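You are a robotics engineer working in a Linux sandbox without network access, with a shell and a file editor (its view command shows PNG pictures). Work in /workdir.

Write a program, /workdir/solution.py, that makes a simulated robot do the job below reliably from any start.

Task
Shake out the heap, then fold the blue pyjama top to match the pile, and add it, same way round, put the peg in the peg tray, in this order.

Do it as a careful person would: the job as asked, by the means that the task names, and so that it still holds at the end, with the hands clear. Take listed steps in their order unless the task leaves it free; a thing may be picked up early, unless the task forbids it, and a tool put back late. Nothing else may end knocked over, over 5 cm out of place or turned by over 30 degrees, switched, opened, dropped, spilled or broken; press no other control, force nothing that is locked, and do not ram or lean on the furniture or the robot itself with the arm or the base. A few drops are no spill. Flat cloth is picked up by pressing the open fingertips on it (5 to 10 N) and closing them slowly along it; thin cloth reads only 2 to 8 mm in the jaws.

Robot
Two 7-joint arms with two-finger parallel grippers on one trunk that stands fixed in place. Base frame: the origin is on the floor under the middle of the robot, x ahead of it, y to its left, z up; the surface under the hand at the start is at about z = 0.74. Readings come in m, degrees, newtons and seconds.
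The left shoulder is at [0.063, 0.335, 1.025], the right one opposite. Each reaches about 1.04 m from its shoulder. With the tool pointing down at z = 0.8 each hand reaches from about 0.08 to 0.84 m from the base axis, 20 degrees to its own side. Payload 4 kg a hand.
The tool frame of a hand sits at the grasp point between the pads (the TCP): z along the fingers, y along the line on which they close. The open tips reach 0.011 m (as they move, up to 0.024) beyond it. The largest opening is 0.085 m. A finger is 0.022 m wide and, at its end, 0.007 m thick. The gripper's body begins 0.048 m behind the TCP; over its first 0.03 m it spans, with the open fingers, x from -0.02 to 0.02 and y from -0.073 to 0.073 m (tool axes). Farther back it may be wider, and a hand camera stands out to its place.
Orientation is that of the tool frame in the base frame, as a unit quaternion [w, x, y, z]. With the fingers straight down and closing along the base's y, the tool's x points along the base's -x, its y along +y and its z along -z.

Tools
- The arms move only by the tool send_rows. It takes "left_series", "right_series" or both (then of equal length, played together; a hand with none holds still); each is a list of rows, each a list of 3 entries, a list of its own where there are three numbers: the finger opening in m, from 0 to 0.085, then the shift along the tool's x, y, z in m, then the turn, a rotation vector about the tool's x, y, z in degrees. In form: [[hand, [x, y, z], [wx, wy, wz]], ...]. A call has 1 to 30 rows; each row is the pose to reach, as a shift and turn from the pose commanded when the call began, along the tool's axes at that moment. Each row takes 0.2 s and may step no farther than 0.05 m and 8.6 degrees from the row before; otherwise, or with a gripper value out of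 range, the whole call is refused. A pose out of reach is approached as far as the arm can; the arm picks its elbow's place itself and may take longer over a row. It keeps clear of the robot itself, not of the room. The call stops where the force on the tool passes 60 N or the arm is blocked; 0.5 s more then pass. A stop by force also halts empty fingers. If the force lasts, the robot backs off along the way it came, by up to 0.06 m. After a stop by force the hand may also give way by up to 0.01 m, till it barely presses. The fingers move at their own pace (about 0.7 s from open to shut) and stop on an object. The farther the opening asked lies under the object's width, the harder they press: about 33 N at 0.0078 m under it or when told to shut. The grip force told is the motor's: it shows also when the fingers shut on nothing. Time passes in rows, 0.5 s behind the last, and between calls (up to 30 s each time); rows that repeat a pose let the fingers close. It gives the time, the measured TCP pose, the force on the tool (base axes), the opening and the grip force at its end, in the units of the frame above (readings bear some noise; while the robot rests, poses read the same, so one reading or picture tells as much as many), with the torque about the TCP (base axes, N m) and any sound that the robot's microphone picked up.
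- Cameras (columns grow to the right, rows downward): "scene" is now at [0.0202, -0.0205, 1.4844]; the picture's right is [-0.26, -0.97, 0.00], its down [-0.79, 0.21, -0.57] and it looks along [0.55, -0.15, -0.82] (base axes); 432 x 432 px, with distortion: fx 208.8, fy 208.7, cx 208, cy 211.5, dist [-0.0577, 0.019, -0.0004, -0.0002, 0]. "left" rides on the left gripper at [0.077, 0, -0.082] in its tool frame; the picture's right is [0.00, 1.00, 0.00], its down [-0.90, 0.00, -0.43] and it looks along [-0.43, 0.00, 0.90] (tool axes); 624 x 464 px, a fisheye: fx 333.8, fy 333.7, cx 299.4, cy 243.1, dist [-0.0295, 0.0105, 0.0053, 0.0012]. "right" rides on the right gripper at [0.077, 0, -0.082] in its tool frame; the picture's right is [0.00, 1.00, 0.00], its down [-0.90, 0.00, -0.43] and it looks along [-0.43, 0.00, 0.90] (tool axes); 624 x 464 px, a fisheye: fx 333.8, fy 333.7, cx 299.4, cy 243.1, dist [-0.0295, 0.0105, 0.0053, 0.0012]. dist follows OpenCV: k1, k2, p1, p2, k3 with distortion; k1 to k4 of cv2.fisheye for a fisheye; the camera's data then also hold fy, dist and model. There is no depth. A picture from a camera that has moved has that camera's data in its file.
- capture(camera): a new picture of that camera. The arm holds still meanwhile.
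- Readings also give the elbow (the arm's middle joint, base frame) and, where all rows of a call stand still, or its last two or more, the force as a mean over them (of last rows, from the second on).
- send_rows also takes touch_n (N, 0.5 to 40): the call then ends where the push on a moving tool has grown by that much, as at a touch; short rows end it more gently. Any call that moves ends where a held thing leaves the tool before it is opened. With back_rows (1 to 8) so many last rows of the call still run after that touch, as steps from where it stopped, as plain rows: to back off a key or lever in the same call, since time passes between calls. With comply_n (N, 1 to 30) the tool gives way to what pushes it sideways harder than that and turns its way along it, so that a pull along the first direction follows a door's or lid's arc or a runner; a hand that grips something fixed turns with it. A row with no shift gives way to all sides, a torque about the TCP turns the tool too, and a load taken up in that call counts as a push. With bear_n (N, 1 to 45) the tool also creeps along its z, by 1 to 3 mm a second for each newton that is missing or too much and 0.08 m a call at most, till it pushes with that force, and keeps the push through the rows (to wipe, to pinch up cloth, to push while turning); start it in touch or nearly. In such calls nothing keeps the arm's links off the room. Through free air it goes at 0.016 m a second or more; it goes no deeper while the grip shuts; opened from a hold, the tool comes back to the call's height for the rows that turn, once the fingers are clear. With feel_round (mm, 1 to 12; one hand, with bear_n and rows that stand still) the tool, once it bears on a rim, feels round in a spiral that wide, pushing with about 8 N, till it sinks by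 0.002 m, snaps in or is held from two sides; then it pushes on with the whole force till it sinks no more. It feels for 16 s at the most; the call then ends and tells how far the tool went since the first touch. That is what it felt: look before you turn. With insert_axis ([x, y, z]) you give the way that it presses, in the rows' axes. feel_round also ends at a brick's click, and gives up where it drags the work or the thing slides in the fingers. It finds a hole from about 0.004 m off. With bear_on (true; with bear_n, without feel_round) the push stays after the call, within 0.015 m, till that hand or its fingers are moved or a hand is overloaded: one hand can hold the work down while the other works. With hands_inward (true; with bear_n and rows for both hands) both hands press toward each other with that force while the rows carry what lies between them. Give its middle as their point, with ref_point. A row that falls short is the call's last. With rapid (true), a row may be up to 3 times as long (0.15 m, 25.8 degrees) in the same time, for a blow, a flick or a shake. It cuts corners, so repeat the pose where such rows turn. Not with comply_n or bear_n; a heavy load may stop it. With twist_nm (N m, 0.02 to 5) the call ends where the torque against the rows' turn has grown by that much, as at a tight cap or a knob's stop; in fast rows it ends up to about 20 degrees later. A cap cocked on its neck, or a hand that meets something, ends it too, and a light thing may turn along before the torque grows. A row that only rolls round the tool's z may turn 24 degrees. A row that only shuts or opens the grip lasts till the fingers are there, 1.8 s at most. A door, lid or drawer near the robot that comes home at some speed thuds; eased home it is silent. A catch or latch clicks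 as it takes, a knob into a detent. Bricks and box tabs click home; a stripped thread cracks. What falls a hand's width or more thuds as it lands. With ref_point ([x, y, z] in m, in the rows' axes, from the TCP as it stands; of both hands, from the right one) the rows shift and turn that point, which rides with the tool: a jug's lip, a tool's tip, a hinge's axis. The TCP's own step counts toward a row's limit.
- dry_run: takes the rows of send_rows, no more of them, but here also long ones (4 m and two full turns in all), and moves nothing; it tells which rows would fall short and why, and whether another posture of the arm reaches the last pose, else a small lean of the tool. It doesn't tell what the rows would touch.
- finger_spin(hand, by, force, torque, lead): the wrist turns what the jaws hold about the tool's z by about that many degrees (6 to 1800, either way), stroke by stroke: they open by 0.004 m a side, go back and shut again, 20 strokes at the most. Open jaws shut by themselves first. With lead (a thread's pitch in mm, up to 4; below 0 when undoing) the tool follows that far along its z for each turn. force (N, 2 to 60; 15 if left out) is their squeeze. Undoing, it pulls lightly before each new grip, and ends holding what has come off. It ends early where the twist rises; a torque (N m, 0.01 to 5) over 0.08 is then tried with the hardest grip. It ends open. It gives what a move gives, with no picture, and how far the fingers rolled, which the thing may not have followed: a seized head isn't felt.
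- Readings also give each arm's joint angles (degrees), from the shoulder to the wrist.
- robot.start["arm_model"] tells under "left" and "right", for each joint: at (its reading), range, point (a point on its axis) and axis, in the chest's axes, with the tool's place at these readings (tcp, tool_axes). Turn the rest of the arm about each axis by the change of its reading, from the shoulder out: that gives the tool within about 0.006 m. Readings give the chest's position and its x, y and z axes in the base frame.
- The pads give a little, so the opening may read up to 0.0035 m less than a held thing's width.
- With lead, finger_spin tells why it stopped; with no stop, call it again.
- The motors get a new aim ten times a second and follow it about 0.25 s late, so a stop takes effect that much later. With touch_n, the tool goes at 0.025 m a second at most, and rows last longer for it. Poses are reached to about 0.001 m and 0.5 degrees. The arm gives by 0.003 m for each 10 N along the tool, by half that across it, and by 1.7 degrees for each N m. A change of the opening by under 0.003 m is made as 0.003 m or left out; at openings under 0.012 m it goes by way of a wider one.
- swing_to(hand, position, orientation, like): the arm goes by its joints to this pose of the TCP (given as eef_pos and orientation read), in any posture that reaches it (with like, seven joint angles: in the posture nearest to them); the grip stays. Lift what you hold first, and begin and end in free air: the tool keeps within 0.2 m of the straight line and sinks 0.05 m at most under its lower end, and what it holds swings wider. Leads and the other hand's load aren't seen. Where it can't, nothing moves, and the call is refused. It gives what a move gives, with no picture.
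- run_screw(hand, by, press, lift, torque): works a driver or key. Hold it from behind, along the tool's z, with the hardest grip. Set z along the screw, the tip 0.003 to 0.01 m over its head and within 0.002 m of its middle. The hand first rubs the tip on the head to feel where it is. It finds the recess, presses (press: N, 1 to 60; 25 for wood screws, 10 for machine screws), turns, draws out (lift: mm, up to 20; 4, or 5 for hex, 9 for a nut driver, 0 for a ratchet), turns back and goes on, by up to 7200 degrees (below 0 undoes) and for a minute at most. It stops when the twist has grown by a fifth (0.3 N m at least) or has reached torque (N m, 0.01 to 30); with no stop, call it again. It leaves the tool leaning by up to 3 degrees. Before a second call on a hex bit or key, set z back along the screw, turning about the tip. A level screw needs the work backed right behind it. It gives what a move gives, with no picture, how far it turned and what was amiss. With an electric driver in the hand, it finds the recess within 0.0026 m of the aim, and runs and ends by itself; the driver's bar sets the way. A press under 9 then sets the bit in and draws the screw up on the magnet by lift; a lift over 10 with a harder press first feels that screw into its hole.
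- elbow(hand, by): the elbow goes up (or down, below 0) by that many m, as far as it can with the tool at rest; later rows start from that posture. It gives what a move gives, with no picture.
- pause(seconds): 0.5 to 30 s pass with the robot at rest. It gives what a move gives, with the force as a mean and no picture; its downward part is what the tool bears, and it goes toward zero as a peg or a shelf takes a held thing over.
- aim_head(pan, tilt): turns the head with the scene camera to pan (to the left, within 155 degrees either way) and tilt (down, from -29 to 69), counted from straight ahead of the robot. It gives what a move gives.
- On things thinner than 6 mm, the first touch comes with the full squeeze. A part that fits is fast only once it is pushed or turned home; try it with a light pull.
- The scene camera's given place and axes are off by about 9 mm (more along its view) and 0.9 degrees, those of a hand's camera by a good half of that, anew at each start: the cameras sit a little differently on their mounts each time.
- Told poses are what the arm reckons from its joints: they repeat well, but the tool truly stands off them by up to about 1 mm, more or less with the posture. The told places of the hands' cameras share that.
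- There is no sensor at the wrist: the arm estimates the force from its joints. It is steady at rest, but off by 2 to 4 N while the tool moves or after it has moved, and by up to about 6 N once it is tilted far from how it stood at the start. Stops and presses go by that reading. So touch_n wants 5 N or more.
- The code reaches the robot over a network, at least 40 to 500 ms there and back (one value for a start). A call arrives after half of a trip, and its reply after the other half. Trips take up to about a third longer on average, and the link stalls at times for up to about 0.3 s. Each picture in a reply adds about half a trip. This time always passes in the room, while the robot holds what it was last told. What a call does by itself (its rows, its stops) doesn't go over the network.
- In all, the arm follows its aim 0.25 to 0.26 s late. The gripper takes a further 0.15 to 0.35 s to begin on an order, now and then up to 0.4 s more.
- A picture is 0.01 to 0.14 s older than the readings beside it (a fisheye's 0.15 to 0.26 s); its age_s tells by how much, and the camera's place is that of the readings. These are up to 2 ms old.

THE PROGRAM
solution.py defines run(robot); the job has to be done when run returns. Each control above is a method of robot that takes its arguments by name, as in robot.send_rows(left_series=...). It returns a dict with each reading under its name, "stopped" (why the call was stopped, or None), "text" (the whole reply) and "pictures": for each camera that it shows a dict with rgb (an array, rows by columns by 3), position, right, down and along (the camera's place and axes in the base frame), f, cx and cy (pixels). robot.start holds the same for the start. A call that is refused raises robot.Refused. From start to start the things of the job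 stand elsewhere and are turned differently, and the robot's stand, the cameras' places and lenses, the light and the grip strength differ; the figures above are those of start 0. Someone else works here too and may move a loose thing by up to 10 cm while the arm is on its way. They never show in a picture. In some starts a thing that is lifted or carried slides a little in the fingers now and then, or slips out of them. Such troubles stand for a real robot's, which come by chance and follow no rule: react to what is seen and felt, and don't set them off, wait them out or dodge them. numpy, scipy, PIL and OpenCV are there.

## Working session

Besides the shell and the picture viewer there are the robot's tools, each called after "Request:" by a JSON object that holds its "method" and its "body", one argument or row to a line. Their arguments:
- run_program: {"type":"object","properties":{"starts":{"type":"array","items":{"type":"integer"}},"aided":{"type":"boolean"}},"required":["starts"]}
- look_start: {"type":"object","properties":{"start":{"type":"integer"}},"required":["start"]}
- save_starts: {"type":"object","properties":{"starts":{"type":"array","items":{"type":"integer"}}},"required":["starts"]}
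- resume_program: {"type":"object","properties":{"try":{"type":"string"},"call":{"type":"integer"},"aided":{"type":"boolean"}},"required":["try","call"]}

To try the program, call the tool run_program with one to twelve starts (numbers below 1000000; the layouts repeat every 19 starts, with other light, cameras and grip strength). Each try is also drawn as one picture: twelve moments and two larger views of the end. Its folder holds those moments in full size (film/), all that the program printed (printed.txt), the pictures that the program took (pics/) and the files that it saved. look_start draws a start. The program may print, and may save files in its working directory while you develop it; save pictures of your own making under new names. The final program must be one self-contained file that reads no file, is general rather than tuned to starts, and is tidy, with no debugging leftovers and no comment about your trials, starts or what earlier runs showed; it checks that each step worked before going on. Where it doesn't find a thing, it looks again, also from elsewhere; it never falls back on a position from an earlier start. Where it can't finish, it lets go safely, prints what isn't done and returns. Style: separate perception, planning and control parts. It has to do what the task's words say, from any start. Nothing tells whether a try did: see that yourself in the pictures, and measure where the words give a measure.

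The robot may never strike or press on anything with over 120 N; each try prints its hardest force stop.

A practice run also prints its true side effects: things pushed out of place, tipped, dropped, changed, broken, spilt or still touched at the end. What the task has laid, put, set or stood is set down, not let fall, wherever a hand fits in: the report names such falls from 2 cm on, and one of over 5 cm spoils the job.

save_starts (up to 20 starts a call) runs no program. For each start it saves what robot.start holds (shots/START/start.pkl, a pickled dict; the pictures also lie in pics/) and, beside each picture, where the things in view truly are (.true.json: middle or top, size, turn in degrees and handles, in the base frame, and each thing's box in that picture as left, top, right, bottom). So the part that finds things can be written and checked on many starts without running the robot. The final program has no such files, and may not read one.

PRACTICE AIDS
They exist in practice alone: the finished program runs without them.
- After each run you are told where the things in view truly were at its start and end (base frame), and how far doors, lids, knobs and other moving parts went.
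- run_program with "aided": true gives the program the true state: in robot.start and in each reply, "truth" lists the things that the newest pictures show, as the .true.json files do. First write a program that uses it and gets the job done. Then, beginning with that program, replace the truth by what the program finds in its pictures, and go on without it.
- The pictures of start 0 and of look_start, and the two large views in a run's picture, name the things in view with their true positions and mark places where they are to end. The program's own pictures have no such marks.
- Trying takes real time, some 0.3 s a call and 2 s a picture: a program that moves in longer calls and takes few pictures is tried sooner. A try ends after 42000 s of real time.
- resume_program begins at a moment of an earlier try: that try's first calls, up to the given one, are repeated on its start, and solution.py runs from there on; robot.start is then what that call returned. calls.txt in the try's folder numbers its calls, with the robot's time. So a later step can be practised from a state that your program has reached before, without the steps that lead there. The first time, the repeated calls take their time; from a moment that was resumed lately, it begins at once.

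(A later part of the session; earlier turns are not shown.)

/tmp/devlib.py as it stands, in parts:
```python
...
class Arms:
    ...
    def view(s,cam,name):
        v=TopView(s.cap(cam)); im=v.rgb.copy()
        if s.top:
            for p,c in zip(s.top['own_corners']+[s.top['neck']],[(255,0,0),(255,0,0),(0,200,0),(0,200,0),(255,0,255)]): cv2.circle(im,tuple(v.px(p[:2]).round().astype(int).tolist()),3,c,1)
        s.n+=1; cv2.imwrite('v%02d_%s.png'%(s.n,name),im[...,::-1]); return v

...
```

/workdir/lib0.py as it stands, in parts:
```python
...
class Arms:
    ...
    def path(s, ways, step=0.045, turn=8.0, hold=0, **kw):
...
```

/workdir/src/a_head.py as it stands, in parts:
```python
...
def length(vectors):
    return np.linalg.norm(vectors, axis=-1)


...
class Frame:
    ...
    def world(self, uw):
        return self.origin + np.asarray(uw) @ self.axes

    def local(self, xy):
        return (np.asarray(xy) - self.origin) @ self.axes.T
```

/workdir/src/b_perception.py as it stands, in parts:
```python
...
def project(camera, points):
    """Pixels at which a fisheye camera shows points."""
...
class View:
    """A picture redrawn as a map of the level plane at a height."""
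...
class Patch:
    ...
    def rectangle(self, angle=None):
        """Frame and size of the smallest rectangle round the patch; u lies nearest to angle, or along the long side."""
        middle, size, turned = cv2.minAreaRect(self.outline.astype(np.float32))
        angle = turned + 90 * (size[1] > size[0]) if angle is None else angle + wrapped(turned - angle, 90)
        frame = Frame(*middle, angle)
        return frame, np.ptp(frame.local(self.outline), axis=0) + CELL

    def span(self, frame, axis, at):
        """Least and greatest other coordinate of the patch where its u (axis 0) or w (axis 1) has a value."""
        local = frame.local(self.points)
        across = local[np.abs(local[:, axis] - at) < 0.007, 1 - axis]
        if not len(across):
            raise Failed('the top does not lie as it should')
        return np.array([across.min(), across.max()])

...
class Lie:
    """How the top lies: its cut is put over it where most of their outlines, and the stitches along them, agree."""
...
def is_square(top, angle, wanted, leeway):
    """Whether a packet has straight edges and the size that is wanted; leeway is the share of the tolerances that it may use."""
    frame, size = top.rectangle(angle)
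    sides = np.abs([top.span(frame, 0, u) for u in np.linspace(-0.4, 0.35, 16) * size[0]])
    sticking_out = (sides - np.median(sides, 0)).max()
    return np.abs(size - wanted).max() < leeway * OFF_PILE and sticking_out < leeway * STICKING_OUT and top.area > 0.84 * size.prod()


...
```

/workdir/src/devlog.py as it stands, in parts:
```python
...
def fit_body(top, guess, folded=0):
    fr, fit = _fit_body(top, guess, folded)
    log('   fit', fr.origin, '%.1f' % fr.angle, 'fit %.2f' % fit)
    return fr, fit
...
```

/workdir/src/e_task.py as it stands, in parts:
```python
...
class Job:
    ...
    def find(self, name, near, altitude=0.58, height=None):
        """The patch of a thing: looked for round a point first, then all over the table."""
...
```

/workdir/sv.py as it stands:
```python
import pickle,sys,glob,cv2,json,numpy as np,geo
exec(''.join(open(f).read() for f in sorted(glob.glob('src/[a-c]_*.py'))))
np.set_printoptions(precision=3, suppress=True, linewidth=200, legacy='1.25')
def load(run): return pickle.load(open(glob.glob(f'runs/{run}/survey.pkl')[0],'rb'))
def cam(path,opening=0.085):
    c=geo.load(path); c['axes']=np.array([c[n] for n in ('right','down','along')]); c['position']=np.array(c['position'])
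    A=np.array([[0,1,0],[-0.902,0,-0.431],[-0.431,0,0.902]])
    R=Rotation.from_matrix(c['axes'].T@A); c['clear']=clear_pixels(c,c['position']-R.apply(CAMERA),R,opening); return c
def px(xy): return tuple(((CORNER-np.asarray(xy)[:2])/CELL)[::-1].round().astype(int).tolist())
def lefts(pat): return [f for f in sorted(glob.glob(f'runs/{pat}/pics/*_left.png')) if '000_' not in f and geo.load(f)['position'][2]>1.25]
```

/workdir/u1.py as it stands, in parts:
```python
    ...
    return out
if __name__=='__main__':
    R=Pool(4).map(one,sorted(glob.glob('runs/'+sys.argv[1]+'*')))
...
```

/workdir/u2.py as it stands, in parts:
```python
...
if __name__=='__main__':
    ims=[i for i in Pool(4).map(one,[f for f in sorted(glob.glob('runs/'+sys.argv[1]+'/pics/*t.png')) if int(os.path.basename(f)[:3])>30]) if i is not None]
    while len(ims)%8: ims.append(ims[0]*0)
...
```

```bash
cd /workdir && cat > u4.py <<'EOF'
"""all folds of runs, from their pictures alone: creases after each step -> view/folds.pkl"""
from sv import *
import os
from multiprocessing import Pool
def one(d):
    L=[]; pile=None
    for f in sorted(glob.glob(d+'/pics/*t.png')):
        n=int(os.path.basename(f)[:3]); z=json.load(open(f[:-4]+'.json'))['position'][2]
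        if n>30 and z>1.17: L.append((n,z,f))
    out=[]
    for i,(n,z,f) in enumerate(L):
        if abs(z-1.24)<0.01 and L[i-1][1]>1.3:
            seq=[]; j=i-1
            while len(seq)<3:
                if not seq or L[j+1][0]-L[j][0]>9: seq.append(L[j][2])
                j-=1
            after=[x[2] for x in L[i+1:i+5] if abs(x[1]-1.19)<0.01 and x[0]-n>14]
            out.append(seq[::-1]+[f]+after[:1]*(i+1<len(L) and L[i+1][1]<1.25))
    return out
def strip_of(seq):
    try:
        flat=View(cam(seq[0]),0.004).find('top'); body,fit=fit_body(flat,Lie(flat).frame)
        a=View(cam(seq[1]),0.004).find('top'); b1=fit_body(a,body,1)[0]
        b=View(cam(seq[2]),0.004).find('top'); p=View(cam(seq[3]),0.015).find('top')
    except Exception as e: print(seq,e); return
    U=(0.04,0.12,0.2,0.28,0.33,0.37)
    r=dict(seq=seq,fit=fit,area=flat.area,flat=np.array([flat.span(body,0,u) for u in U]),one=np.array([a.span(b1,0,u) for u in U]),two=np.array([b.span(b1,0,u) for u in U]),size=p.rectangle(b1.angle)[1],square=is_square(p,b1.angle,np.array([0.229,0.189])-0.011,0.75),fill=p.area/p.rectangle(b1.angle)[1].prod())
    ims=[]
    for f,fr,h in zip(seq,(body,b1,b1,b1,None),(0.004,0.004,0.008,0.015,0.06)):
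        c=cam(f); W=340 if fr is body else 250 if f==seq[1] else 170
        uw=(np.array([160,W/2])-np.indices((320,W)).transpose(1,2,0))*0.0015+(0.22,-0.06*(f==seq[1]))
        if fr is None:
            t=View(c,0.057).find('top')
            if not t: continue
            fr=t.rectangle(0)[0]; uw=uw-(0.33,0)
        q=project(c,np.dstack([fr.world(uw),np.full((320,W),0.74+h)])).astype(np.float32)
        ims.append(np.clip((cv2.remap(c['rgb'],q,None,cv2.INTER_CUBIC)[...,::-1].astype(float)-40)*1.35,0,255).astype(np.uint8))
    while len(ims)<5: ims.append(ims[-1]*0)
    r['im']=np.hstack(ims); r['name']=seq[0].split('/')[1].replace('_start',':')+':'+os.path.basename(seq[0])[:3]
    cv2.putText(r['im'],r['name'],(3,14),0,0.5,(0,0,255),1)
    return r
if __name__=='__main__':
    seqs=[s for run in sys.argv[1:] for d in sorted(glob.glob('runs/'+run+'*')) for s in one(d)]
    R=[r for r in Pool(2).map(strip_of,seqs) if r]; pickle.dump(R,open('view/folds.pkl','wb'))
    for r in R: print(r['name'],'fit %.2f area %.3f'%(r['fit'],r['area']),'flat',(r['flat'][[0,4]]*1000).round().astype(int).ravel(),'side+',(r['two'][:,1]*1000).round().astype(int),'side-',(-r['two'][:,0]*1000).round().astype(int),r['size'],'%.2f'%r['fill'],r['square'])
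    for k in range(0,len(R),12):
        ims=[r['im'] for r in R[k:k+12]]
        while len(ims)%2: ims.append(ims[0]*0)
        cv2.imwrite('view/f%d.png'%(k//12),np.vstack([np.hstack(ims[i:i+2]) for i in range(0,len(ims),2)]))
EOF
time python3 u4.py 038
```

```text
038:101:207 fit 1.00 area 0.131 flat [-150  154 -174  185] side+ [69 77 81 81 83 82] side- [ 83  90  93  95  99 106] [0.214 0.185] 0.90 True
038:102:116 fit 1.00 area 0.134 flat [-156  162 -178  204] side+ [77 81 82 85 90 92] side- [71 80 83 83 86 90] [0.218 0.184] 0.88 True
038:103:137 fit 1.00 area 0.142 flat [-159  160 -220  199] side+ [79 86 87 88 90 91] side- [81 88 92 94 95 92] [0.224 0.185] 0.92 True
038:104:173 fit 1.00 area 0.141 flat [-153  157 -200  213] side+ [66 74 80 82 84 83] side- [ 71  85  93  98 103 106] [0.215 0.188] 0.91 True
038:105:272 fit 1.00 area 0.133 flat [-157  156 -195  189] side+ [66 71 73 74 75 74] side- [81 83 82 80 82 82] [0.218 0.159] 0.93 False
038:105:447 fit 0.00 area 0.132 flat [-156  155 -189  191] side+ [66 71 75 78 80 81] side- [85 85 87 88 89 88] [0.207 0.171] 0.93 True
038:105:616 fit 0.94 area 0.131 flat [-158  155 -197  193] side+ [66 75 82 87 88 90] side- [77 84 88 88 91 89] [0.22  0.178] 0.91 True
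038:106:185 fit 1.00 area 0.134 flat [-153  146 -191  187] side+ [68 75 80 81 82 82] side- [84 81 79 78 78 76] [0.215 0.163] 0.92 True
038:106:435 fit 1.00 area 0.131 flat [-153  152 -167  189] side+ [65 73 77 77 76 75] side- [84 87 91 90 94 94] [0.215 0.171] 0.94 True
038:107:193 fit 1.00 area 0.141 flat [-158  161 -236  199] side+ [ 83  89  94 103 120 119] side- [ 71  79  93  99 103 106] [0.221 0.225] 0.86 False
038:107:411 fit 1.00 area 0.143 flat [-160  159 -214  213] side+ [83 88 93 92 93 98] side- [ 75  89  92  95 101 102] [0.222 0.201] 0.90 False
038:107:570 fit 0.94 area 0.144 flat [-157  154 -242  217] side+ [ 81  89 100 104 108 112] side- [ 60  79  92  95 105 107] [0.219 0.219] 0.86 False
038:107:735 fit 1.00 area 0.138 flat [-159  161 -188  206] side+ [75 77 80 84 85 89] side- [75 79 82 84 87 89] [0.223 0.18 ] 0.90 True
038:108:133 fit 1.00 area 0.138 flat [-156  155 -199  204] side+ [ 76  84  90  98 104 102] side- [86 92 97 95 96 98] [0.221 0.202] 0.90 False
038:108:271 fit 1.00 area 0.135 flat [-157  160 -184  216] side+ [78 85 88 95 93 92] side- [ 76  82 102 118 120 120] [0.213 0.225] 0.88 False
038:108:416 fit 1.00 area 0.137 flat [-156  158 -188  194] side+ [74 77 78 78 78 79] side- [79 81 81 80 83 84] [0.223 0.167] 0.92 True
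038:108:569 fit 1.00 area 0.136 flat [-158  156 -186  196] side+ [74 80 82 80 82 83] side- [84 86 91 90 90 90] [0.224 0.174] 0.91 True
038:108:762 fit 1.00 area 0.134 flat [-158  158 -203  189] side+ [71 82 90 95 96 92] side- [ 74  83  90  93  99 102] [0.22  0.195] 0.91 True
038:109:151 fit 1.00 area 0.133 flat [-159  155 -168  180] side+ [69 74 79 83 85 88] side- [85 90 94 93 97 98] [0.215 0.188] 0.91 True
038:109:361 fit 1.00 area 0.135 flat [-160  156 -195  187] side+ [73 74 75 77 78 76] side- [78 84 91 93 95 96] [0.225 0.183] 0.88 True
038:110:171 fit 1.00 area 0.137 flat [-162  164 -187  191] side+ [69 74 77 78 79 79] side- [ 79  86  93 100 105 111] [0.215 0.19 ] 0.90 True
038:111:133 fit 1.00 area 0.147 flat [-160  158 -237  239] side+ [72 84 94 98 96 98] side- [ 75  83  91  97 102 105] [0.219 0.2  ] 0.91 False
038:112:176 fit 0.95 area 0.137 flat [-152  153 -211  198] side+ [69 82 88 91 95 94] side- [81 81 81 80 82 82] [0.212 0.177] 0.91 True
real	0m22.881s
user	0m39.113s
sys	0m0.920s
```

View /workdir/view/f0.png

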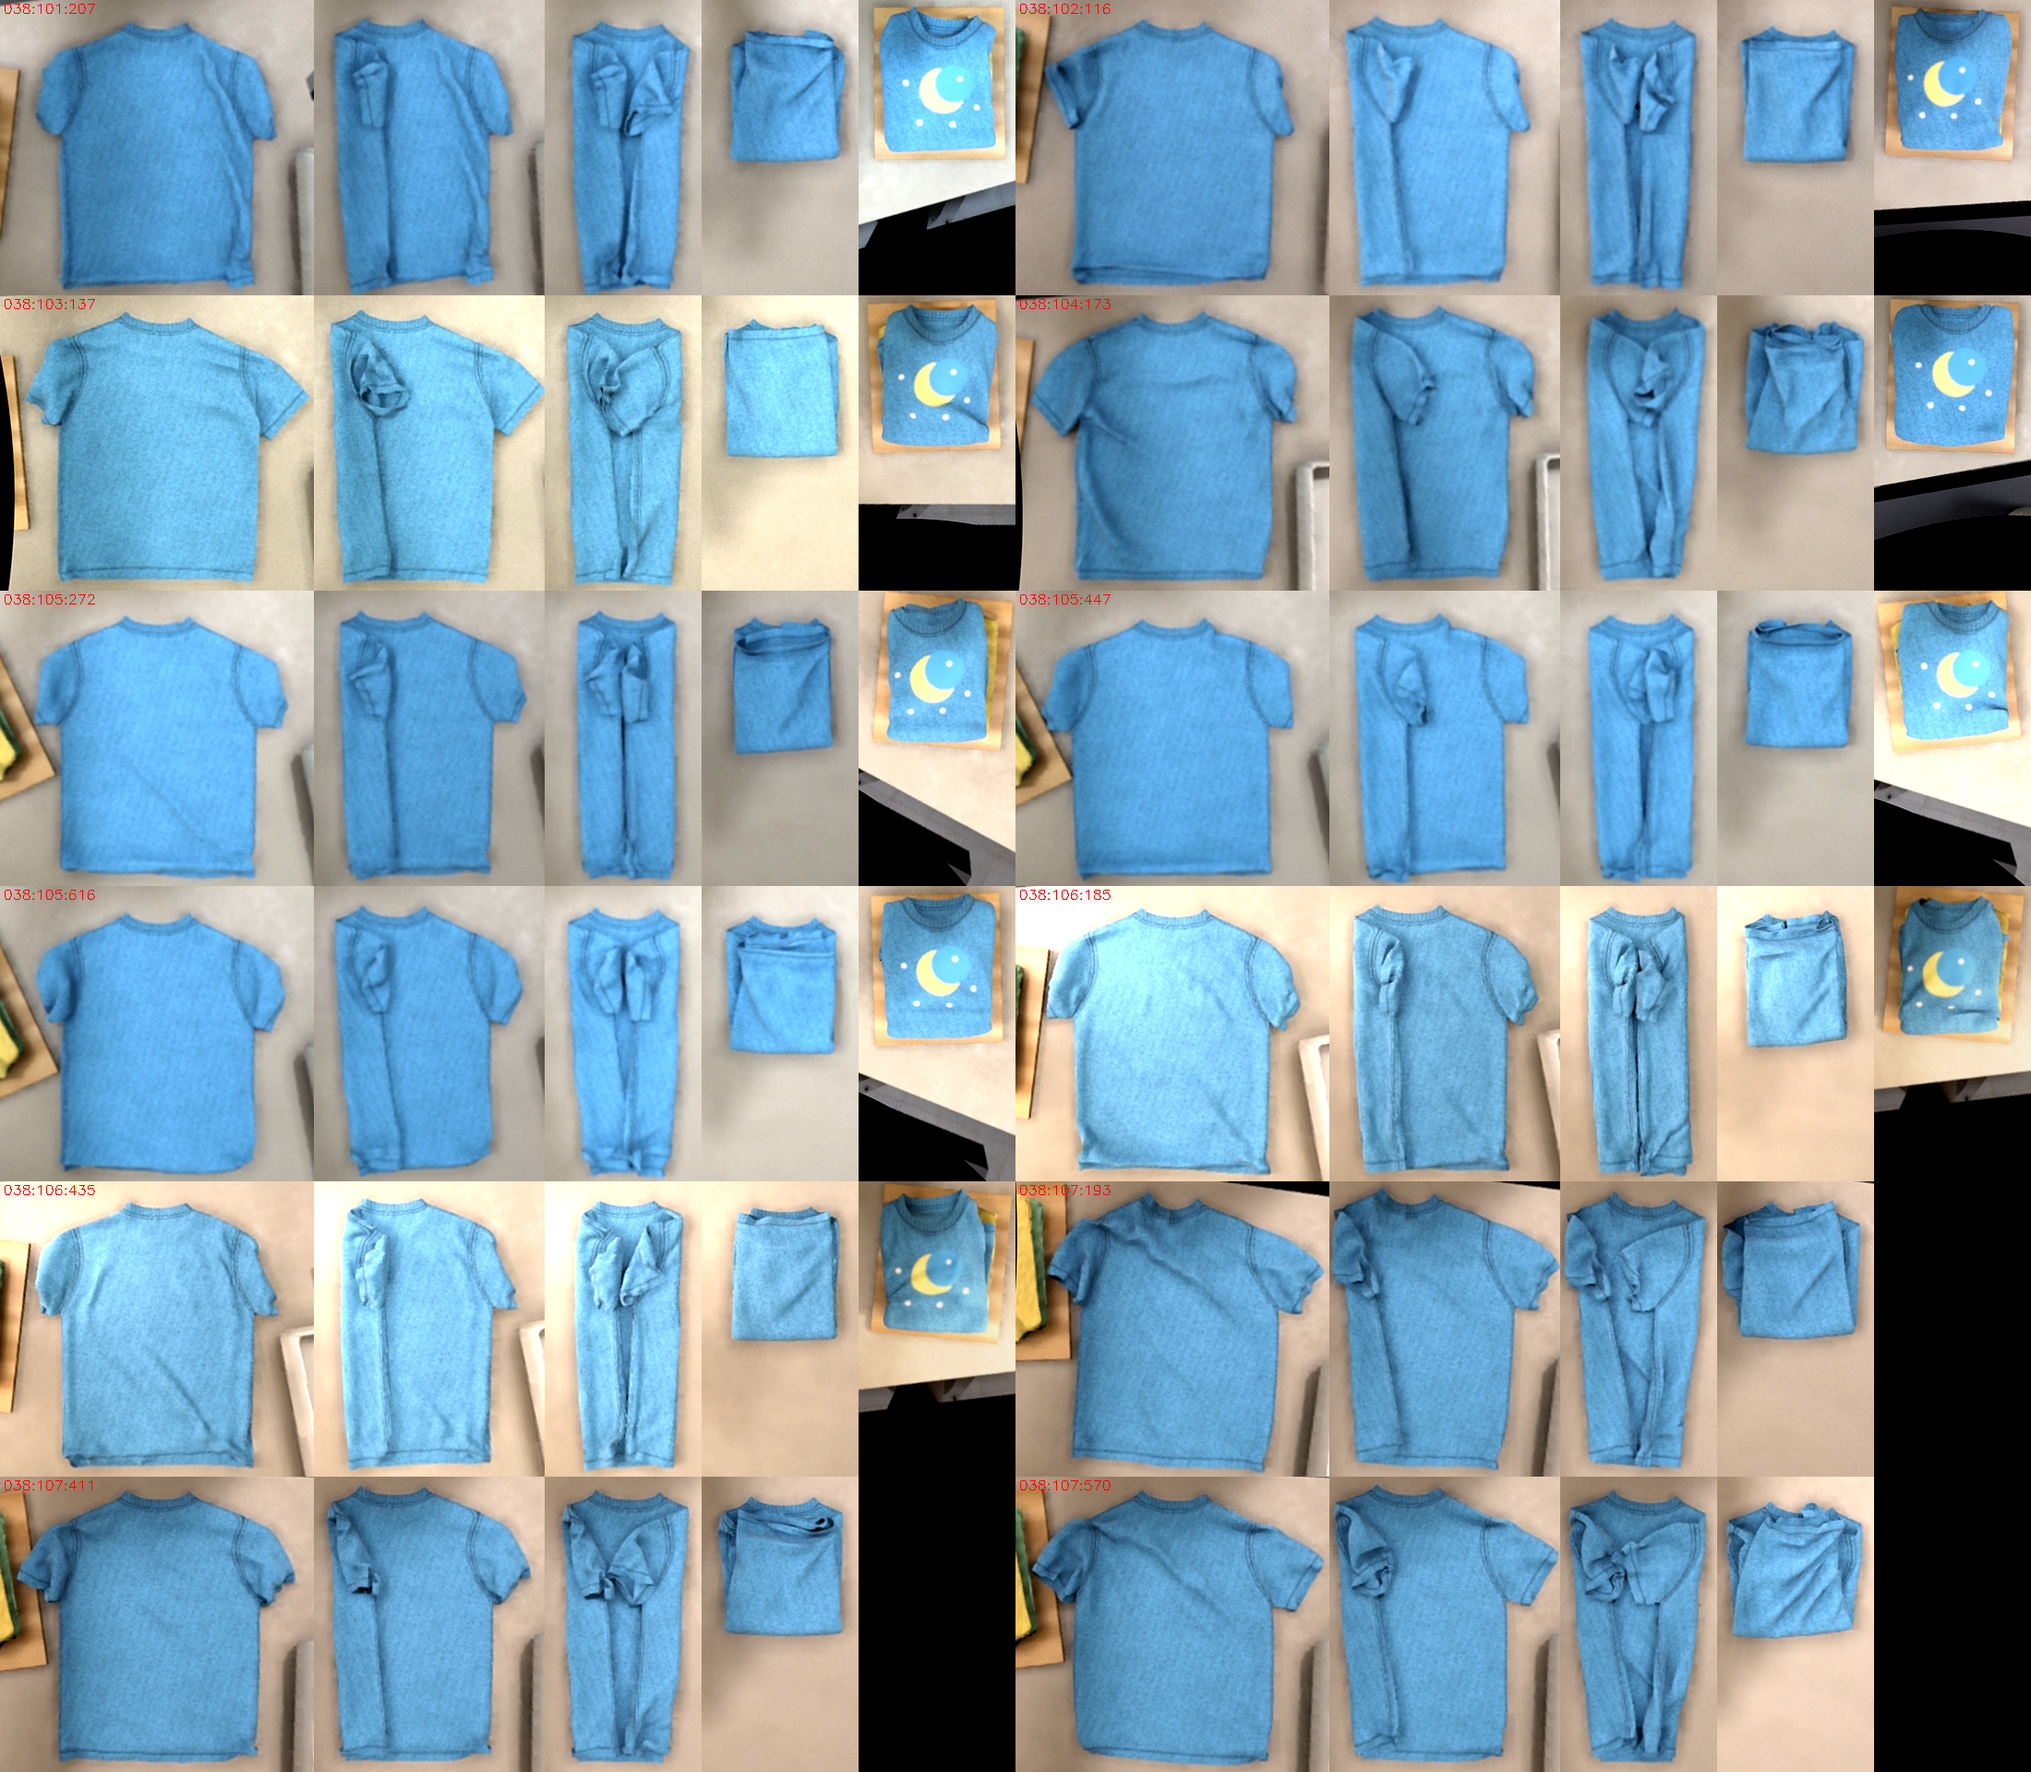

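View /workdir/view/f1.png

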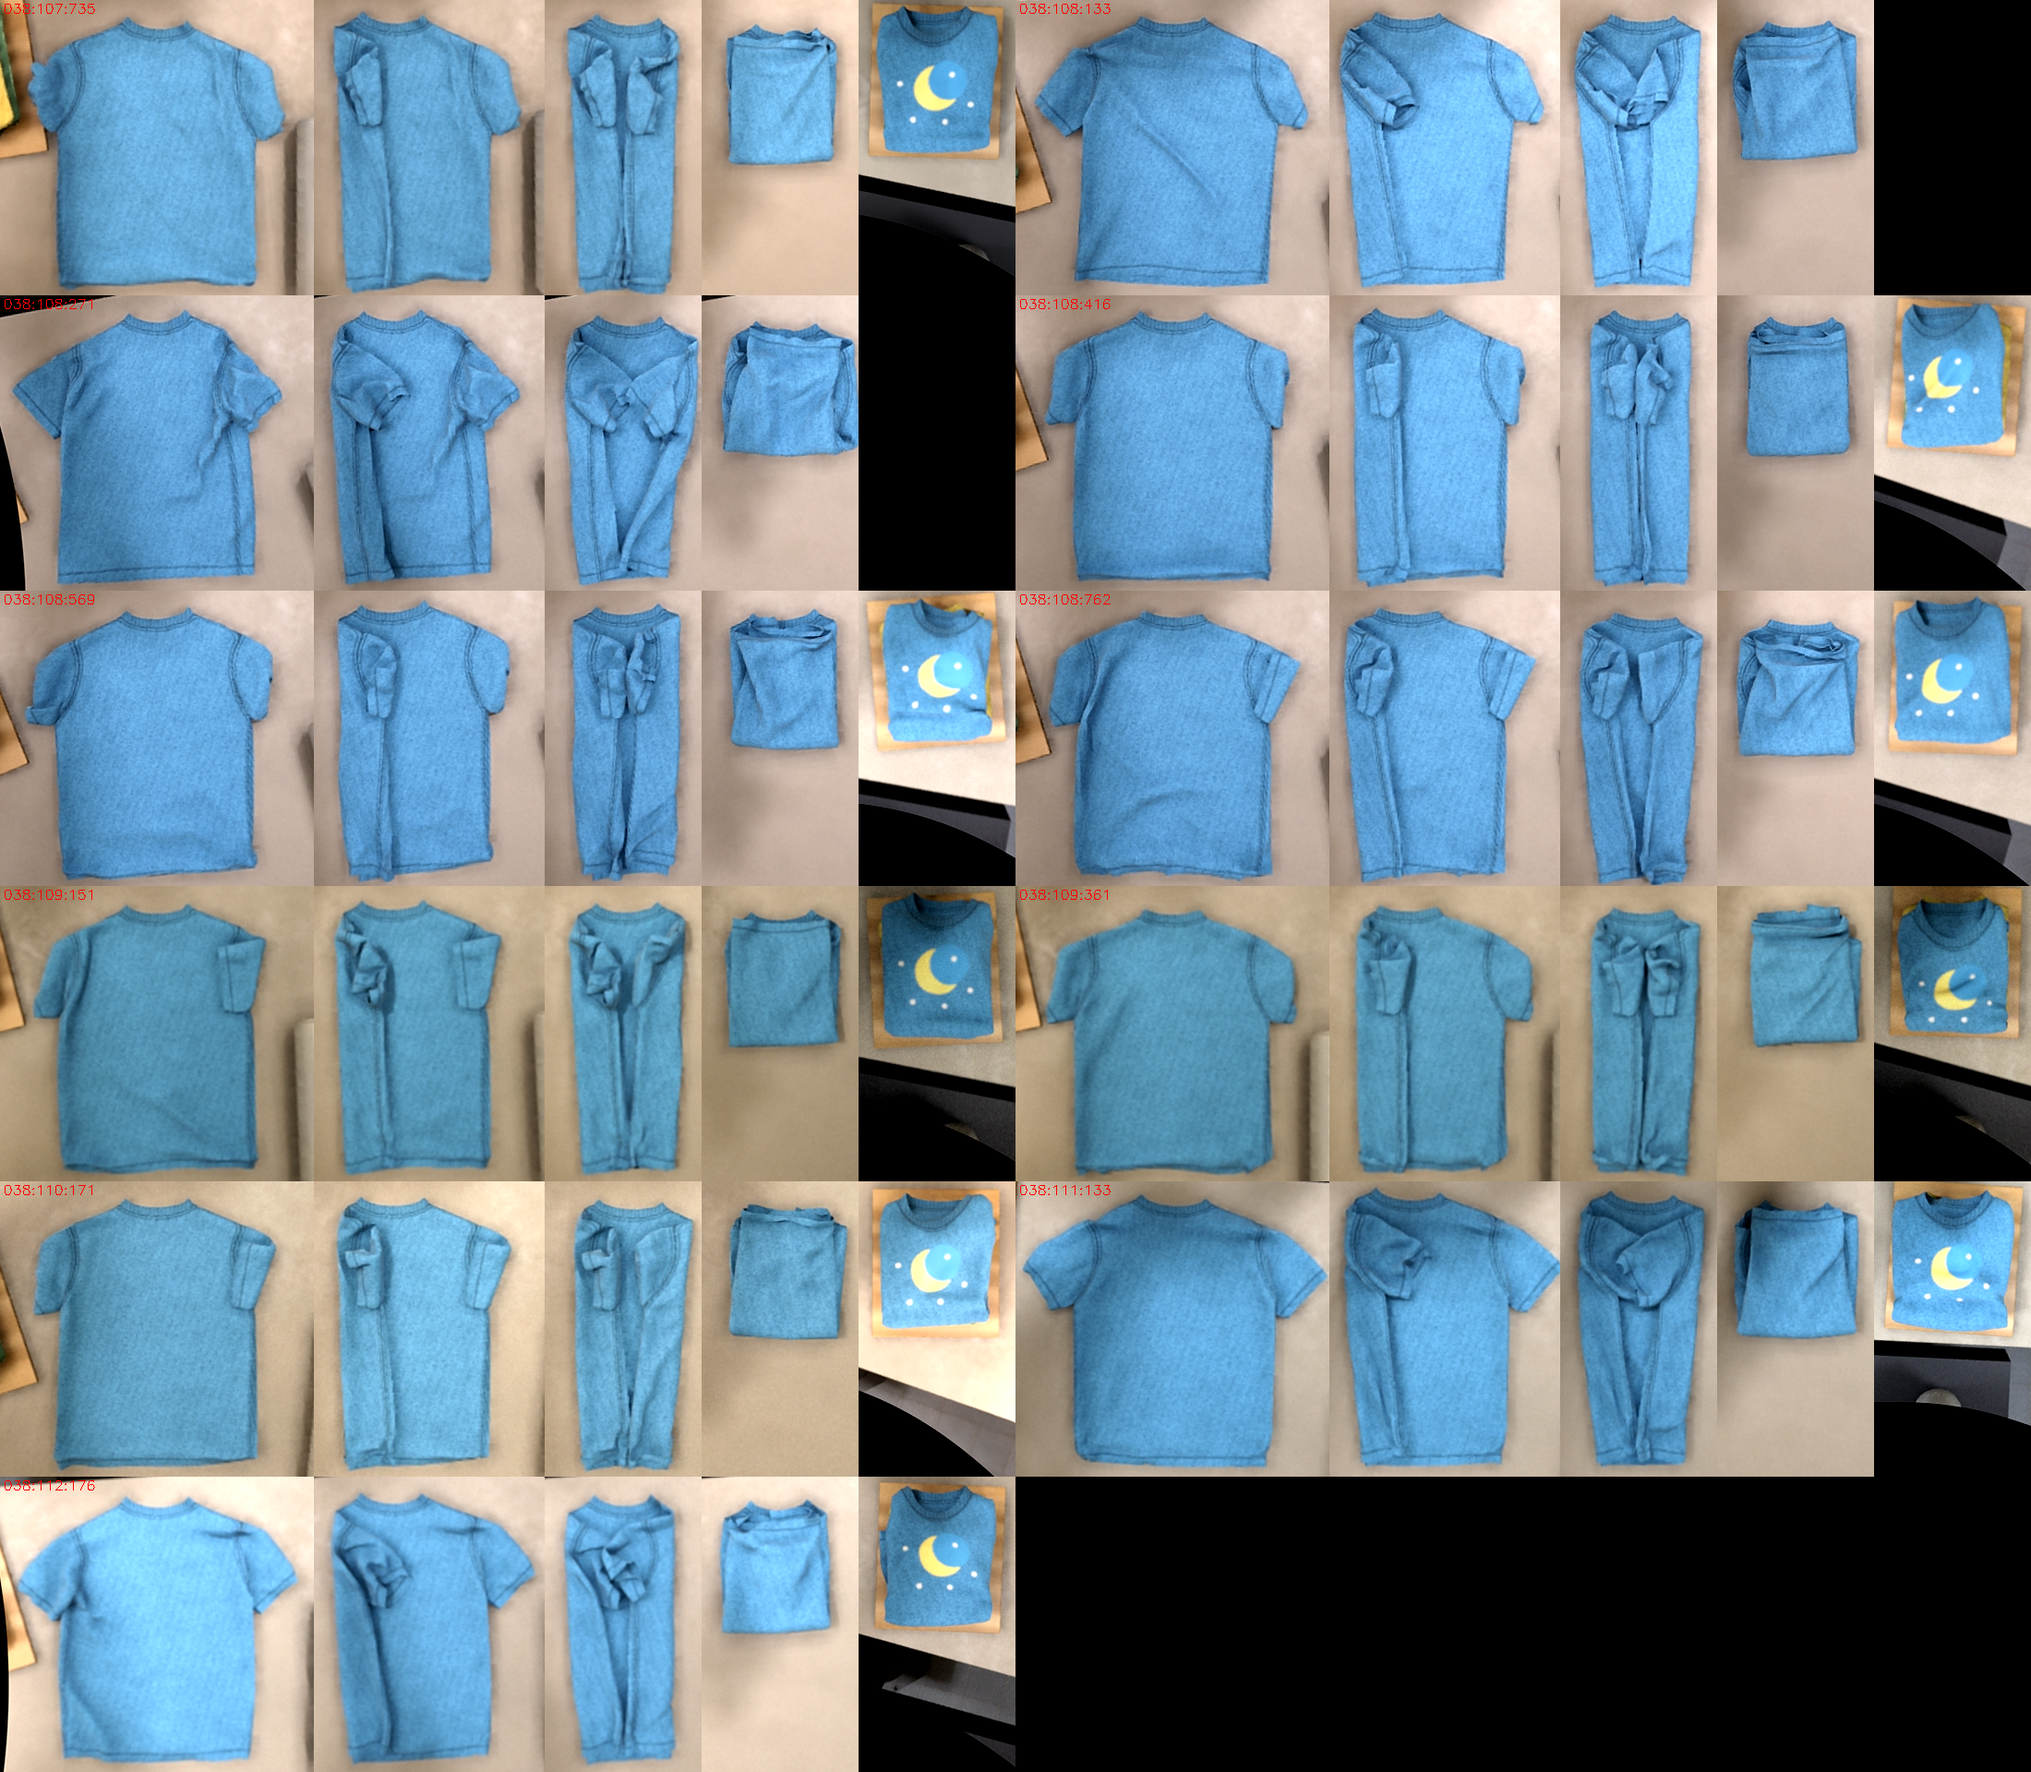

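```bash
cd /workdir && cat t33.py; for v in 028 033 037; do echo "== $v"; cat old/src_$v/[a-f]_*.py | grep -n -E "^TUCK|^EDGE_PINCH"; cat old/src_$v/[a-f]_*.py | sed -n '/^def ways_to_fold_side/,/^def end_grips/p';  cat old/src_$v/[a-f]_*.py | sed -n '/    def fold_over/,/def raise_hand/p'; done
```

```text
"""what the sleeve crease depends on"""
from sv import *
import re,os,t6
from big import truth_of
from t22 import V
A=[]
for a in sys.argv[1:]:
  for d in sorted(glob.glob('runs/'+a+'*')):
    txt=open(d+'/log.txt').read(); parts=txt.split('=== fold')
    for pre,part in zip(parts,parts[1:]):
        segs=re.split(r'LOOK (\d+) top',part)
        if len(segs)<5 or '===' in segs[0]+segs[2]: continue
        n0=re.findall(r'LOOK (\d+) top',pre)[-1]; flat=V(d,n0,0.004); body=fit_body(flat,Lie(flat).frame)[0]
        half=V(d,segs[1],0.01); s=V(d,segs[3],0.01)
        for seg,nb,after,k in ((segs[0],n0,half,1),(segs[2],segs[1],s,0)):
            side=2*k-1
            R=[(h,body.local(np.array(json.loads(m))[:,:2])) for h,m in re.findall(r'route (\w+) (\[\[.*?\]\])',seg)[:2]]; R.sort(key=lambda r:r[1][0,0])
            h,r=R[1]; L=seg.split('\n'); i=[j for j,l in enumerate(L) if 'bear_n' in l]
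            W=[float(re.findall(r' w(0\.\d+)',l)[h=='right'])*1000 for l in L[i[-1]:i[-1]+3]]
            c=np.array(truth_of(d,int(nb))['own_corners'][2:]); c=c[np.argmax(body.local(c[:,:2])[:,1]*side)]; cl=body.local(c[:2])*(1,side)
            e=np.mean([abs(after.span(body,0,u)[k]) for u in (0.27,0.3,0.33,0.36)])-abs(r[0,1]+r[-1,1])/2
            A.append((e*1000,side,len(i),*W,r[0,0]*1000,abs(r[0,1])*1000,abs(r[0,1]-r[-1,1])*1000,cl[0]*1000,cl[1]*1000,(c[2]-0.74)*1000,f'{d[5:]}:{nb}'))
A.sort(); pickle.dump(A,open('/tmp/t33.pkl','wb'))
for a in A: print('%4.0f side %2d tries %d jaw %.1f %.1f %.1f pinch u %.0f w %.0f travel %.0f cuff u %.0f w %.0f z %.0f %s'%a)
== 028
25:EDGE_PINCH = 0.028, 0.009                  # jaw opening, and distance inside the cloth's edge, to take just that edge
27:TUCK = 0.015, 0.005                        # how far inside the pile's width a side is folded, at the hem and at the sleeve
def ways_to_fold_side(room, top, body, side):
    """Fold a side in at half the pile's width, by the hem's corner and the sleeve's tip."""
    inset = EDGE_PINCH[1]
    uw = body.local(top.points) * (1, side)
    outermost = uw[np.argmax(np.where(uw[:, 0] > 0.26, uw @ (0.3, 1), -1))]
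    sleeve = uw[length(uw - outermost) < 0.04, 0].mean().clip(0.29, 0.35)
    ways = []
    for u, tuck, release, play in ((0.028, TUCK[0], 0.02, 30), (sleeve, TUCK[1], 0.028, 60)):
        w = (side * top.span(body, 0, u)).max() - inset
        w -= np.clip(0.025 - room.clearance([body.world((u, side * w))])[0], 0, 0.04)
        travel = min(2 * (w - inset), w + 0.2) - room.pile.size[1] + 2 * tuck    # closing the jaws draws some cloth in
        if travel < 0.02:
            raise Failed('the top is too narrow to fold')
        ways.append(fold_way(body.world((u, side * w)), body.angle - 90 * side, travel, (0.004, release), play, 43))
    return [dict(zip(HANDS, order)) for order in (ways, ways[::-1])]


def end_grips(top, frame, inward, sideways):
    def fold_over(self, routes, direction, opening):
        """Take an edge of the cloth and lay it over."""
        self.pick_up(routes, opening, step=0.025)
        self.carry(routes, 3, step=0.03)
        self.release(routes, 0.022, 0.012 * unit(direction))

    def raise_hand(self, hand, height):
== 033
25:EDGE_PINCH = 0.028, 0.009                  # jaw opening, and distance inside the cloth's edge, to take just that edge
28:TUCK = 0.019, 0.003                        # how far inside the pile's width a side is folded, at the hem and at the sleeve
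def ways_to_fold_side(room, top, body, side):
    """Fold a side in at half the pile's width, by the hem's corner and the sleeve's tip."""
    inset = EDGE_PINCH[1]
    uw = body.local(top.points) * (1, side)
    outermost = uw[np.argmax(np.where(uw[:, 0] > 0.26, uw @ (0.3, 1), -1))]
    sleeve = uw[length(uw - outermost) < 0.04, 0].mean().clip(0.29, 0.35)
    ways = []
    for u, tuck, release, play in ((0.028, TUCK[0], 0.02, 30), (sleeve, TUCK[1], 0.028, 60)):
        w = (side * top.span(body, 0, u)).max() - inset
        w -= np.clip(0.025 - room.clearance([body.world((u, side * w))])[0], 0, 0.04)
        travel = min(2 * (w - inset), w + 0.2) - room.pile.size[1] + 2 * tuck    # closing the jaws draws some cloth in
        if travel < 0.02:
            raise Failed('the top is too narrow to fold')
        ways.append(fold_way(body.world((u, side * w)), body.angle - 90 * side, travel, (0.004, release), play, 43))
    return [dict(zip(HANDS, order)) for order in (ways, ways[::-1])]


def end_grips(top, frame, inward, sideways):
    def fold_over(self, routes, direction, opening):
        """Take an edge of the cloth and lay it over."""
        self.pick_up(routes, opening, step=0.025)
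        self.carry(routes, 3, step=0.03)
        self.release(routes, 0.022, 0.012 * unit(direction))

    def raise_hand(self, hand, height):
== 037
25:EDGE_PINCH = 0.028, 0.009                  # jaw opening, and distance inside the cloth's edge, to take just that edge
31:TUCKS = {1: (0.018, 0.001), -1: (0.009, -0.008)}
def ways_to_fold_side(room, top, body, side):
    """Fold a side in at half the pile's width, by the hem's corner and the sleeve's tip."""
    inset = EDGE_PINCH[1]
    uw = body.local(top.points) * (1, side)
    outermost = uw[np.argmax(np.where(uw[:, 0] > 0.26, uw @ (0.3, 1), -1))]
    sleeve = uw[length(uw - outermost) < 0.04, 0].mean().clip(0.29, 0.35)
    ways = []
    for u, tuck, release, play in zip((0.028, sleeve), TUCKS[side], (0.02, 0.028), (30, 60)):
        w = (side * top.span(body, 0, u)).max() - inset
        w -= np.clip(0.025 - room.clearance([body.world((u, side * w))])[0], 0, 0.04)
        travel = min(2 * (w - inset), w + 0.2) - room.pile.size[1] + 2 * tuck    # closing the jaws draws some cloth in
        if travel < 0.02:
            raise Failed('the top is too narrow to fold')
        ways.append(fold_way(body.world((u, side * w)), body.angle - 90 * side, travel, (0.004, release), play, 43))
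    return [dict(zip(HANDS, order)) for order in (ways, ways[::-1])]


def end_grips(top, frame, inward, sideways):
    def fold_over(self, routes, direction, opening):
        """Take an edge of the cloth and lay it over."""
        self.pick_up(routes, opening, step=0.025)
        self.carry(routes, 3, step=0.03)
        self.release(routes, 0.022, 0.012 * unit(direction))

    def raise_hand(self, hand, height):
```

```bash
cd /workdir && cp view/folds.pkl view/folds38.pkl; ls runs/037_start*/pics | head -20; time python3 u4.py 033 037 && cp view/folds.pkl view/folds37.pkl
```

```text
runs/037_start100/pics:
000_left.json
000_left.png
000_right.json
000_right.png
000_scene.json
000_scene.png
004_right.json
004_right.png
006_right.json
006_right.png
009_right.json
009_right.png
011_right.json
011_right.png
014_right.json
014_right.png
017_right.json
017_right.png
019_right.json
033:70:129 fit 0.95 area 0.129 flat [-152  154 -182  188] side+ [60 69 79 85 90 94] side- [67 73 76 78 80 76] [0.212 0.172] 0.92 True
033:71:245 fit 1.00 area 0.137 flat [-156  152 -198  184] side+ [75 80 81 80 83 81] side- [78 83 81 80 82 85] [0.218 0.166] 0.94 True
033:73:165 fit 0.86 area 0.128 flat [-152  156 -178  177] side+ [66 76 80 83 81 78] side- [84 88 86 82 81 76] [0.215 0.169] 0.91 True
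033:75:150 fit 1.00 area 0.129 flat [-152  150 -193  169] side+ [72 76 78 76 77 76] side- [90 88 88 84 85 82] [0.219 0.167] 0.92 True
033:76:193 fit 1.00 area 0.138 flat [-158  160 -194  187] side+ [79 80 78 78 79 79] side- [84 90 91 90 92 92] [0.217 0.171] 0.94 True
033:78:209 fit 0.00 area 0.130 flat [-155  156 -191  188] side+ [74 75 73 73 72 70] side- [76 82 82 81 81 79] [0.212 0.156] 0.93 False
033:79:232 fit 1.00 area 0.133 flat [-152  156 -179  185] side+ [65 71 77 73 73 76] side- [65 63 71 75 79 78] [0.213 0.154] 0.94 False
033:83:129 fit 1.00 area 0.145 flat [-165  160 -231  193] side+ [63 64 69 68 67 62] side- [57 63 77 85 88 91] [0.216 0.158] 0.93 False
033:85:117 fit 1.00 area 0.132 flat [-154  155 -195  182] side+ [67 75 77 77 88 79] side- [70 78 83 85 88 89] [0.212 0.177] 0.88 False
037:100:230 fit 1.00 area 0.136 flat [-153  158 -178  192] side+ [68 70 71 72 71 68] side- [94 96 95 93 95 95] [0.216 0.168] 0.93 True
037:89:138 fit 0.81 area 0.129 flat [-152  157 -180  197] side+ [71 73 75 75 77 76] side- [86 90 87 87 90 92] [0.214 0.169] 0.92 True
037:89:427 fit 1.00 area 0.131 flat [-159  156 -198  188] side+ [69 75 78 80 80 80] side- [93 92 96 97 99 97] [0.215 0.18 ] 0.93 True
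037:90:135 fit 1.00 area 0.136 flat [-153  157 -178  196] side+ [66 72 77 80 85 86] side- [92 91 91 92 95 98] [0.216 0.184] 0.91 True
037:90:317 fit 0.86 area 0.133 flat [-155  148 -183  203] side+ [61 70 80 82 84 84] side- [95 98 94 90 88 86] [0.211 0.178] 0.90 True
037:91:096 fit 0.00 area 0.124 flat [-155  157 -175  179] side+ [70 75 80 83 86 86] side- [ 92  97  98 101 102 100] [0.208 0.187] 0.94 True
037:92:134 fit 0.86 area 0.130 flat [-152  160 -197  183] side+ [76 81 86 87 93 96] side- [ 92 105 110 109 109 108] [0.222 0.204] 0.88 False
037:92:332 fit 1.00 area 0.134 flat [-162  158 -185  187] side+ [72 79 81 82 79 78] side- [ 90  97  97  97 106 102] [0.215 0.184] 0.92 True
037:93:190 fit 1.00 area 0.131 flat [-156  156 -167  219] side+ [60 65 72 75 76 78] side- [ 98  98 101 100 106 106] [0.208 0.185] 0.92 True
037:94:130 fit 1.00 area 0.132 flat [-155  157 -197  180] side+ [67 75 80 82 86 81] side- [ 92 102 105 109 111 111] [0.213 0.195] 0.91 True
037:95:113 fit 0.00 area 0.127 flat [-150  152 -188  183] side+ [62 67 74 78 82 82] side- [ 97  91  98 101 103 102] [0.21  0.182] 0.91 True
037:96:162 fit 1.00 area 0.139 flat [-159  160 -193  193] side+ [72 74 76 79 81 81] side- [92 90 84 85 84 83] [0.216 0.172] 0.94 True
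037:96:393 fit 1.00 area 0.139 flat [-157  158 -200  217] side+ [ 76  83  87  92  97 103] side- [ 89  98 103 105 115 118] [0.213 0.219] 0.88 False
037:97:201 fit 0.91 area 0.127 flat [-157  162 -186  160] side+ [ 70  79  85  90 108 113] side- [92 79 90 91 93 92] [0.211 0.199] 0.87 False
037:97:381 fit 1.00 area 0.131 flat [-156  157 -188  191] side+ [67 73 77 79 80 80] side- [ 83  92  95  97 101 102] [0.212 0.18 ] 0.93 True
037:98:116 fit 1.00 area 0.141 flat [-156  161 -206  192] side+ [74 81 81 82 83 83] side- [92 95 96 96 98 93] [0.222 0.182] 0.92 True
037:99:176 fit 1.00 area 0.131 flat [-154  156 -188  179] side+ [63 72 78 83 86 88] side- [86 89 87 86 87 85] [0.21  0.172] 0.94 True
037:99:348 fit 0.94 area 0.138 flat [-156  150 -233  208] side+ [62 71 76 80 81 77] side- [ 95 100  98  98 101 103] [0.212 0.183] 0.91 True
real	0m41.395s
user	0m44.701s
sys	0m1.554s
```

```bash
cd /workdir && python3 u4.py 028 >/dev/null && cp view/folds.pkl view/folds28.pkl; cat > u5.py <<'EOF'
"""each side fold: crease error against features of the sleeve"""
from sv import *
from multiprocessing import Pool
T={'028':{1:(15,5),-1:(15,5)},'033':{1:(19,3),-1:(19,3)},'037':{1:(18,1),-1:(9,-8)},'038':{1:(19,-3),-1:(19,-3)}}
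def one(r):
    seq=r['seq']; flat=View(cam(seq[0]),0.004).find('top'); body,fit=fit_body(flat,Lie(flat).frame)
    a=View(cam(seq[1]),0.004).find('top'); b1=fit_body(a,body,1)[0]; b=View(cam(seq[2]),0.004).find('top'); out=[]
    for side,top,fr,aft in ((1,flat,body,a),(-1,a,b1,b)):
        uw = fr.local(top.points) * (1, side)
        outermost = uw[np.argmax(np.where(uw[:, 0] > 0.26, uw @ (0.3, 1), -1))]
        sleeve = uw[length(uw - outermost) < 0.04, 0].mean().clip(0.29, 0.35)
        w=(side*top.span(fr,0,sleeve)).max(); wh=(side*top.span(fr,0,0.028)).max(); ws=(side*top.span(fr,0,0.2)).max()
        area=((uw[:,1]>0.16)&(uw[:,0]>0.24)).sum()*4/100
        cr=[(side*aft.span(fr,0,u)).max()*1000 for u in (0.04,0.12,0.2,0.28,0.33,0.37)]
        t=T[r['name'][:3]][side]; ims=[]
        for p in (top,aft):
            g=((np.array([85,95])-np.indices((170,190)).transpose(1,2,0))*0.0013+(0.335,0.135 if p is top else 0.04))*(1,side)
            q=project(p.view.camera,np.dstack([fr.world(g),np.full((170,190),0.746)])).astype(np.float32)
            ims.append(np.clip((cv2.remap(p.view.camera['rgb'],q,None,cv2.INTER_CUBIC)[...,::-1].astype(float)-40)*1.35,0,255).astype(np.uint8)[:,:120 if p is top else 140])
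        im=np.ascontiguousarray(np.hstack(ims)); e=np.mean(cr[3:])-94.5+t[1]
        cv2.putText(im,'%s %+d'%(r['name'][1:],side),(3,12),0,0.4,(0,0,255),1); cv2.putText(im,'e %.0f w %.0f u %.0f'%(e,w*1000,sleeve*1000),(3,165),0,0.4,(0,0,255),1)
        out.append(dict(name=r['name'],side=side,e=e,eh=cr[0]-94.5+t[0],cr=cr,w=w*1000,u=sleeve*1000,wh=wh*1000,ws=ws*1000,area=area,t=t,im=im,prof=[(side*top.span(fr,0,u)).max()*1000 for u in (0.26,0.29,0.32,0.35,0.38)],wmax=uw[uw[:,0]>0.26,1].max()*1000))
    return out
if __name__=='__main__':
    R=[r for k in (28,37,38) for r in pickle.load(open(f'view/folds{k}.pkl','rb'))]
    S=sorted(sum(Pool(2).map(one,R),[]),key=lambda s:s['e']); pickle.dump(S,open('view/sides.pkl','wb')); print(len(S))
    for k in range(0,len(S),63):
        ims=[s['im'] for s in S[k:k+63]]
        while len(ims)%7: ims.append(ims[0]*0)
        cv2.imwrite('view/f%d.png'%(k//63),np.vstack([np.hstack(ims[i:i+7]) for i in range(0,len(ims),7)]))
EOF
time python3 u5.py; cat > u6.py <<'EOF'
import pickle,numpy as np,cv2
S=pickle.load(open('view/sides.pkl','rb'))
im=np.full((600,1800,3),255,np.uint8)
for k,(key,lo,hi) in enumerate((('w',150,250),('u',280,360),('area',0,90))):
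    for y in range(-30,31,10): cv2.line(im,(k*600+10,300-y*9),(k*600+590,300-y*9),(220,220,220)); cv2.putText(im,str(y),(k*600,300-y*9),0,0.4,(0,0,0))
    for x in range(lo,hi,10): cv2.putText(im,str(x),(int(k*600+(x-lo)/(hi-lo)*600),590),0,0.35,(0,0,0))
    for s in S: cv2.circle(im,(int(k*600+(s[key]-lo)/(hi-lo)*600),int(300-s['e']*9)),4,(0,0,255) if s['side']>0 else (255,0,0),-1 if s['name'][:3]=='038' else 1)
cv2.imwrite('view/a.png',im)
for run in ('028','033','037','038'):
    for side in (1,-1):
        A=np.array([[s['e'],s['eh'],*s['cr']] for s in S if s['name'][:3]==run and s['side']==side]); print(run,side,len(A),A.mean(0).round(1),A.std(0).round(1))
EOF
python3 u6.py
```

```text
132
028 1 16 [ 5.2 10.6 90.1 93.5 95.2 94.9 95.2 94.2] [8.3 4.5 4.5 5.5 7.  8.3 8.6 8.1]
028 -1 16 [-7.4  5.4 84.9 85.7 84.3 82.3 82.5 81.5] [8.5 7.1 7.1 6.1 6.7 8.1 8.8 8.7]
033 1 9 [-3.2  9.2 84.7 87.9 89.7 88.9 88.8 87.3] [8.1 6.  6.  7.3 6.8 7.6 8.  9.1]
033 -1 9 [-8.4 -1.1 74.4 78.7 81.6 82.1 83.9 83.2] [ 4.6 10.1 10.1  9.9  6.1  4.2  4.3  5.9]
037 1 18 [ 0.9  8.3 84.8 88.9 91.4 93.2 95.1 95. ] [5.6 4.  4.  3.5 3.5 3.8 5.8 7.9]
037 -1 18 [-4.5  6.2 91.7 94.4 95.9 96.4 99.  98.5] [8.  3.8 3.8 5.8 6.5 7.1 8.4 9. ]
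038 1 23 [ 0.8  9.3 84.8 90.7 94.2 96.8 99.  99. ] [7.2 3.5 3.5 3.4 4.3 6.4 7.8 7.9]
038 -1 23 [-3.2  2.5 78.  84.2 89.5 91.6 94.9 96.3] [ 9.4  6.1  6.1  3.8  5.6  8.6  9.5 10.5]
real	1m4.562s
user	1m37.075s
sys	0m2.643s
```

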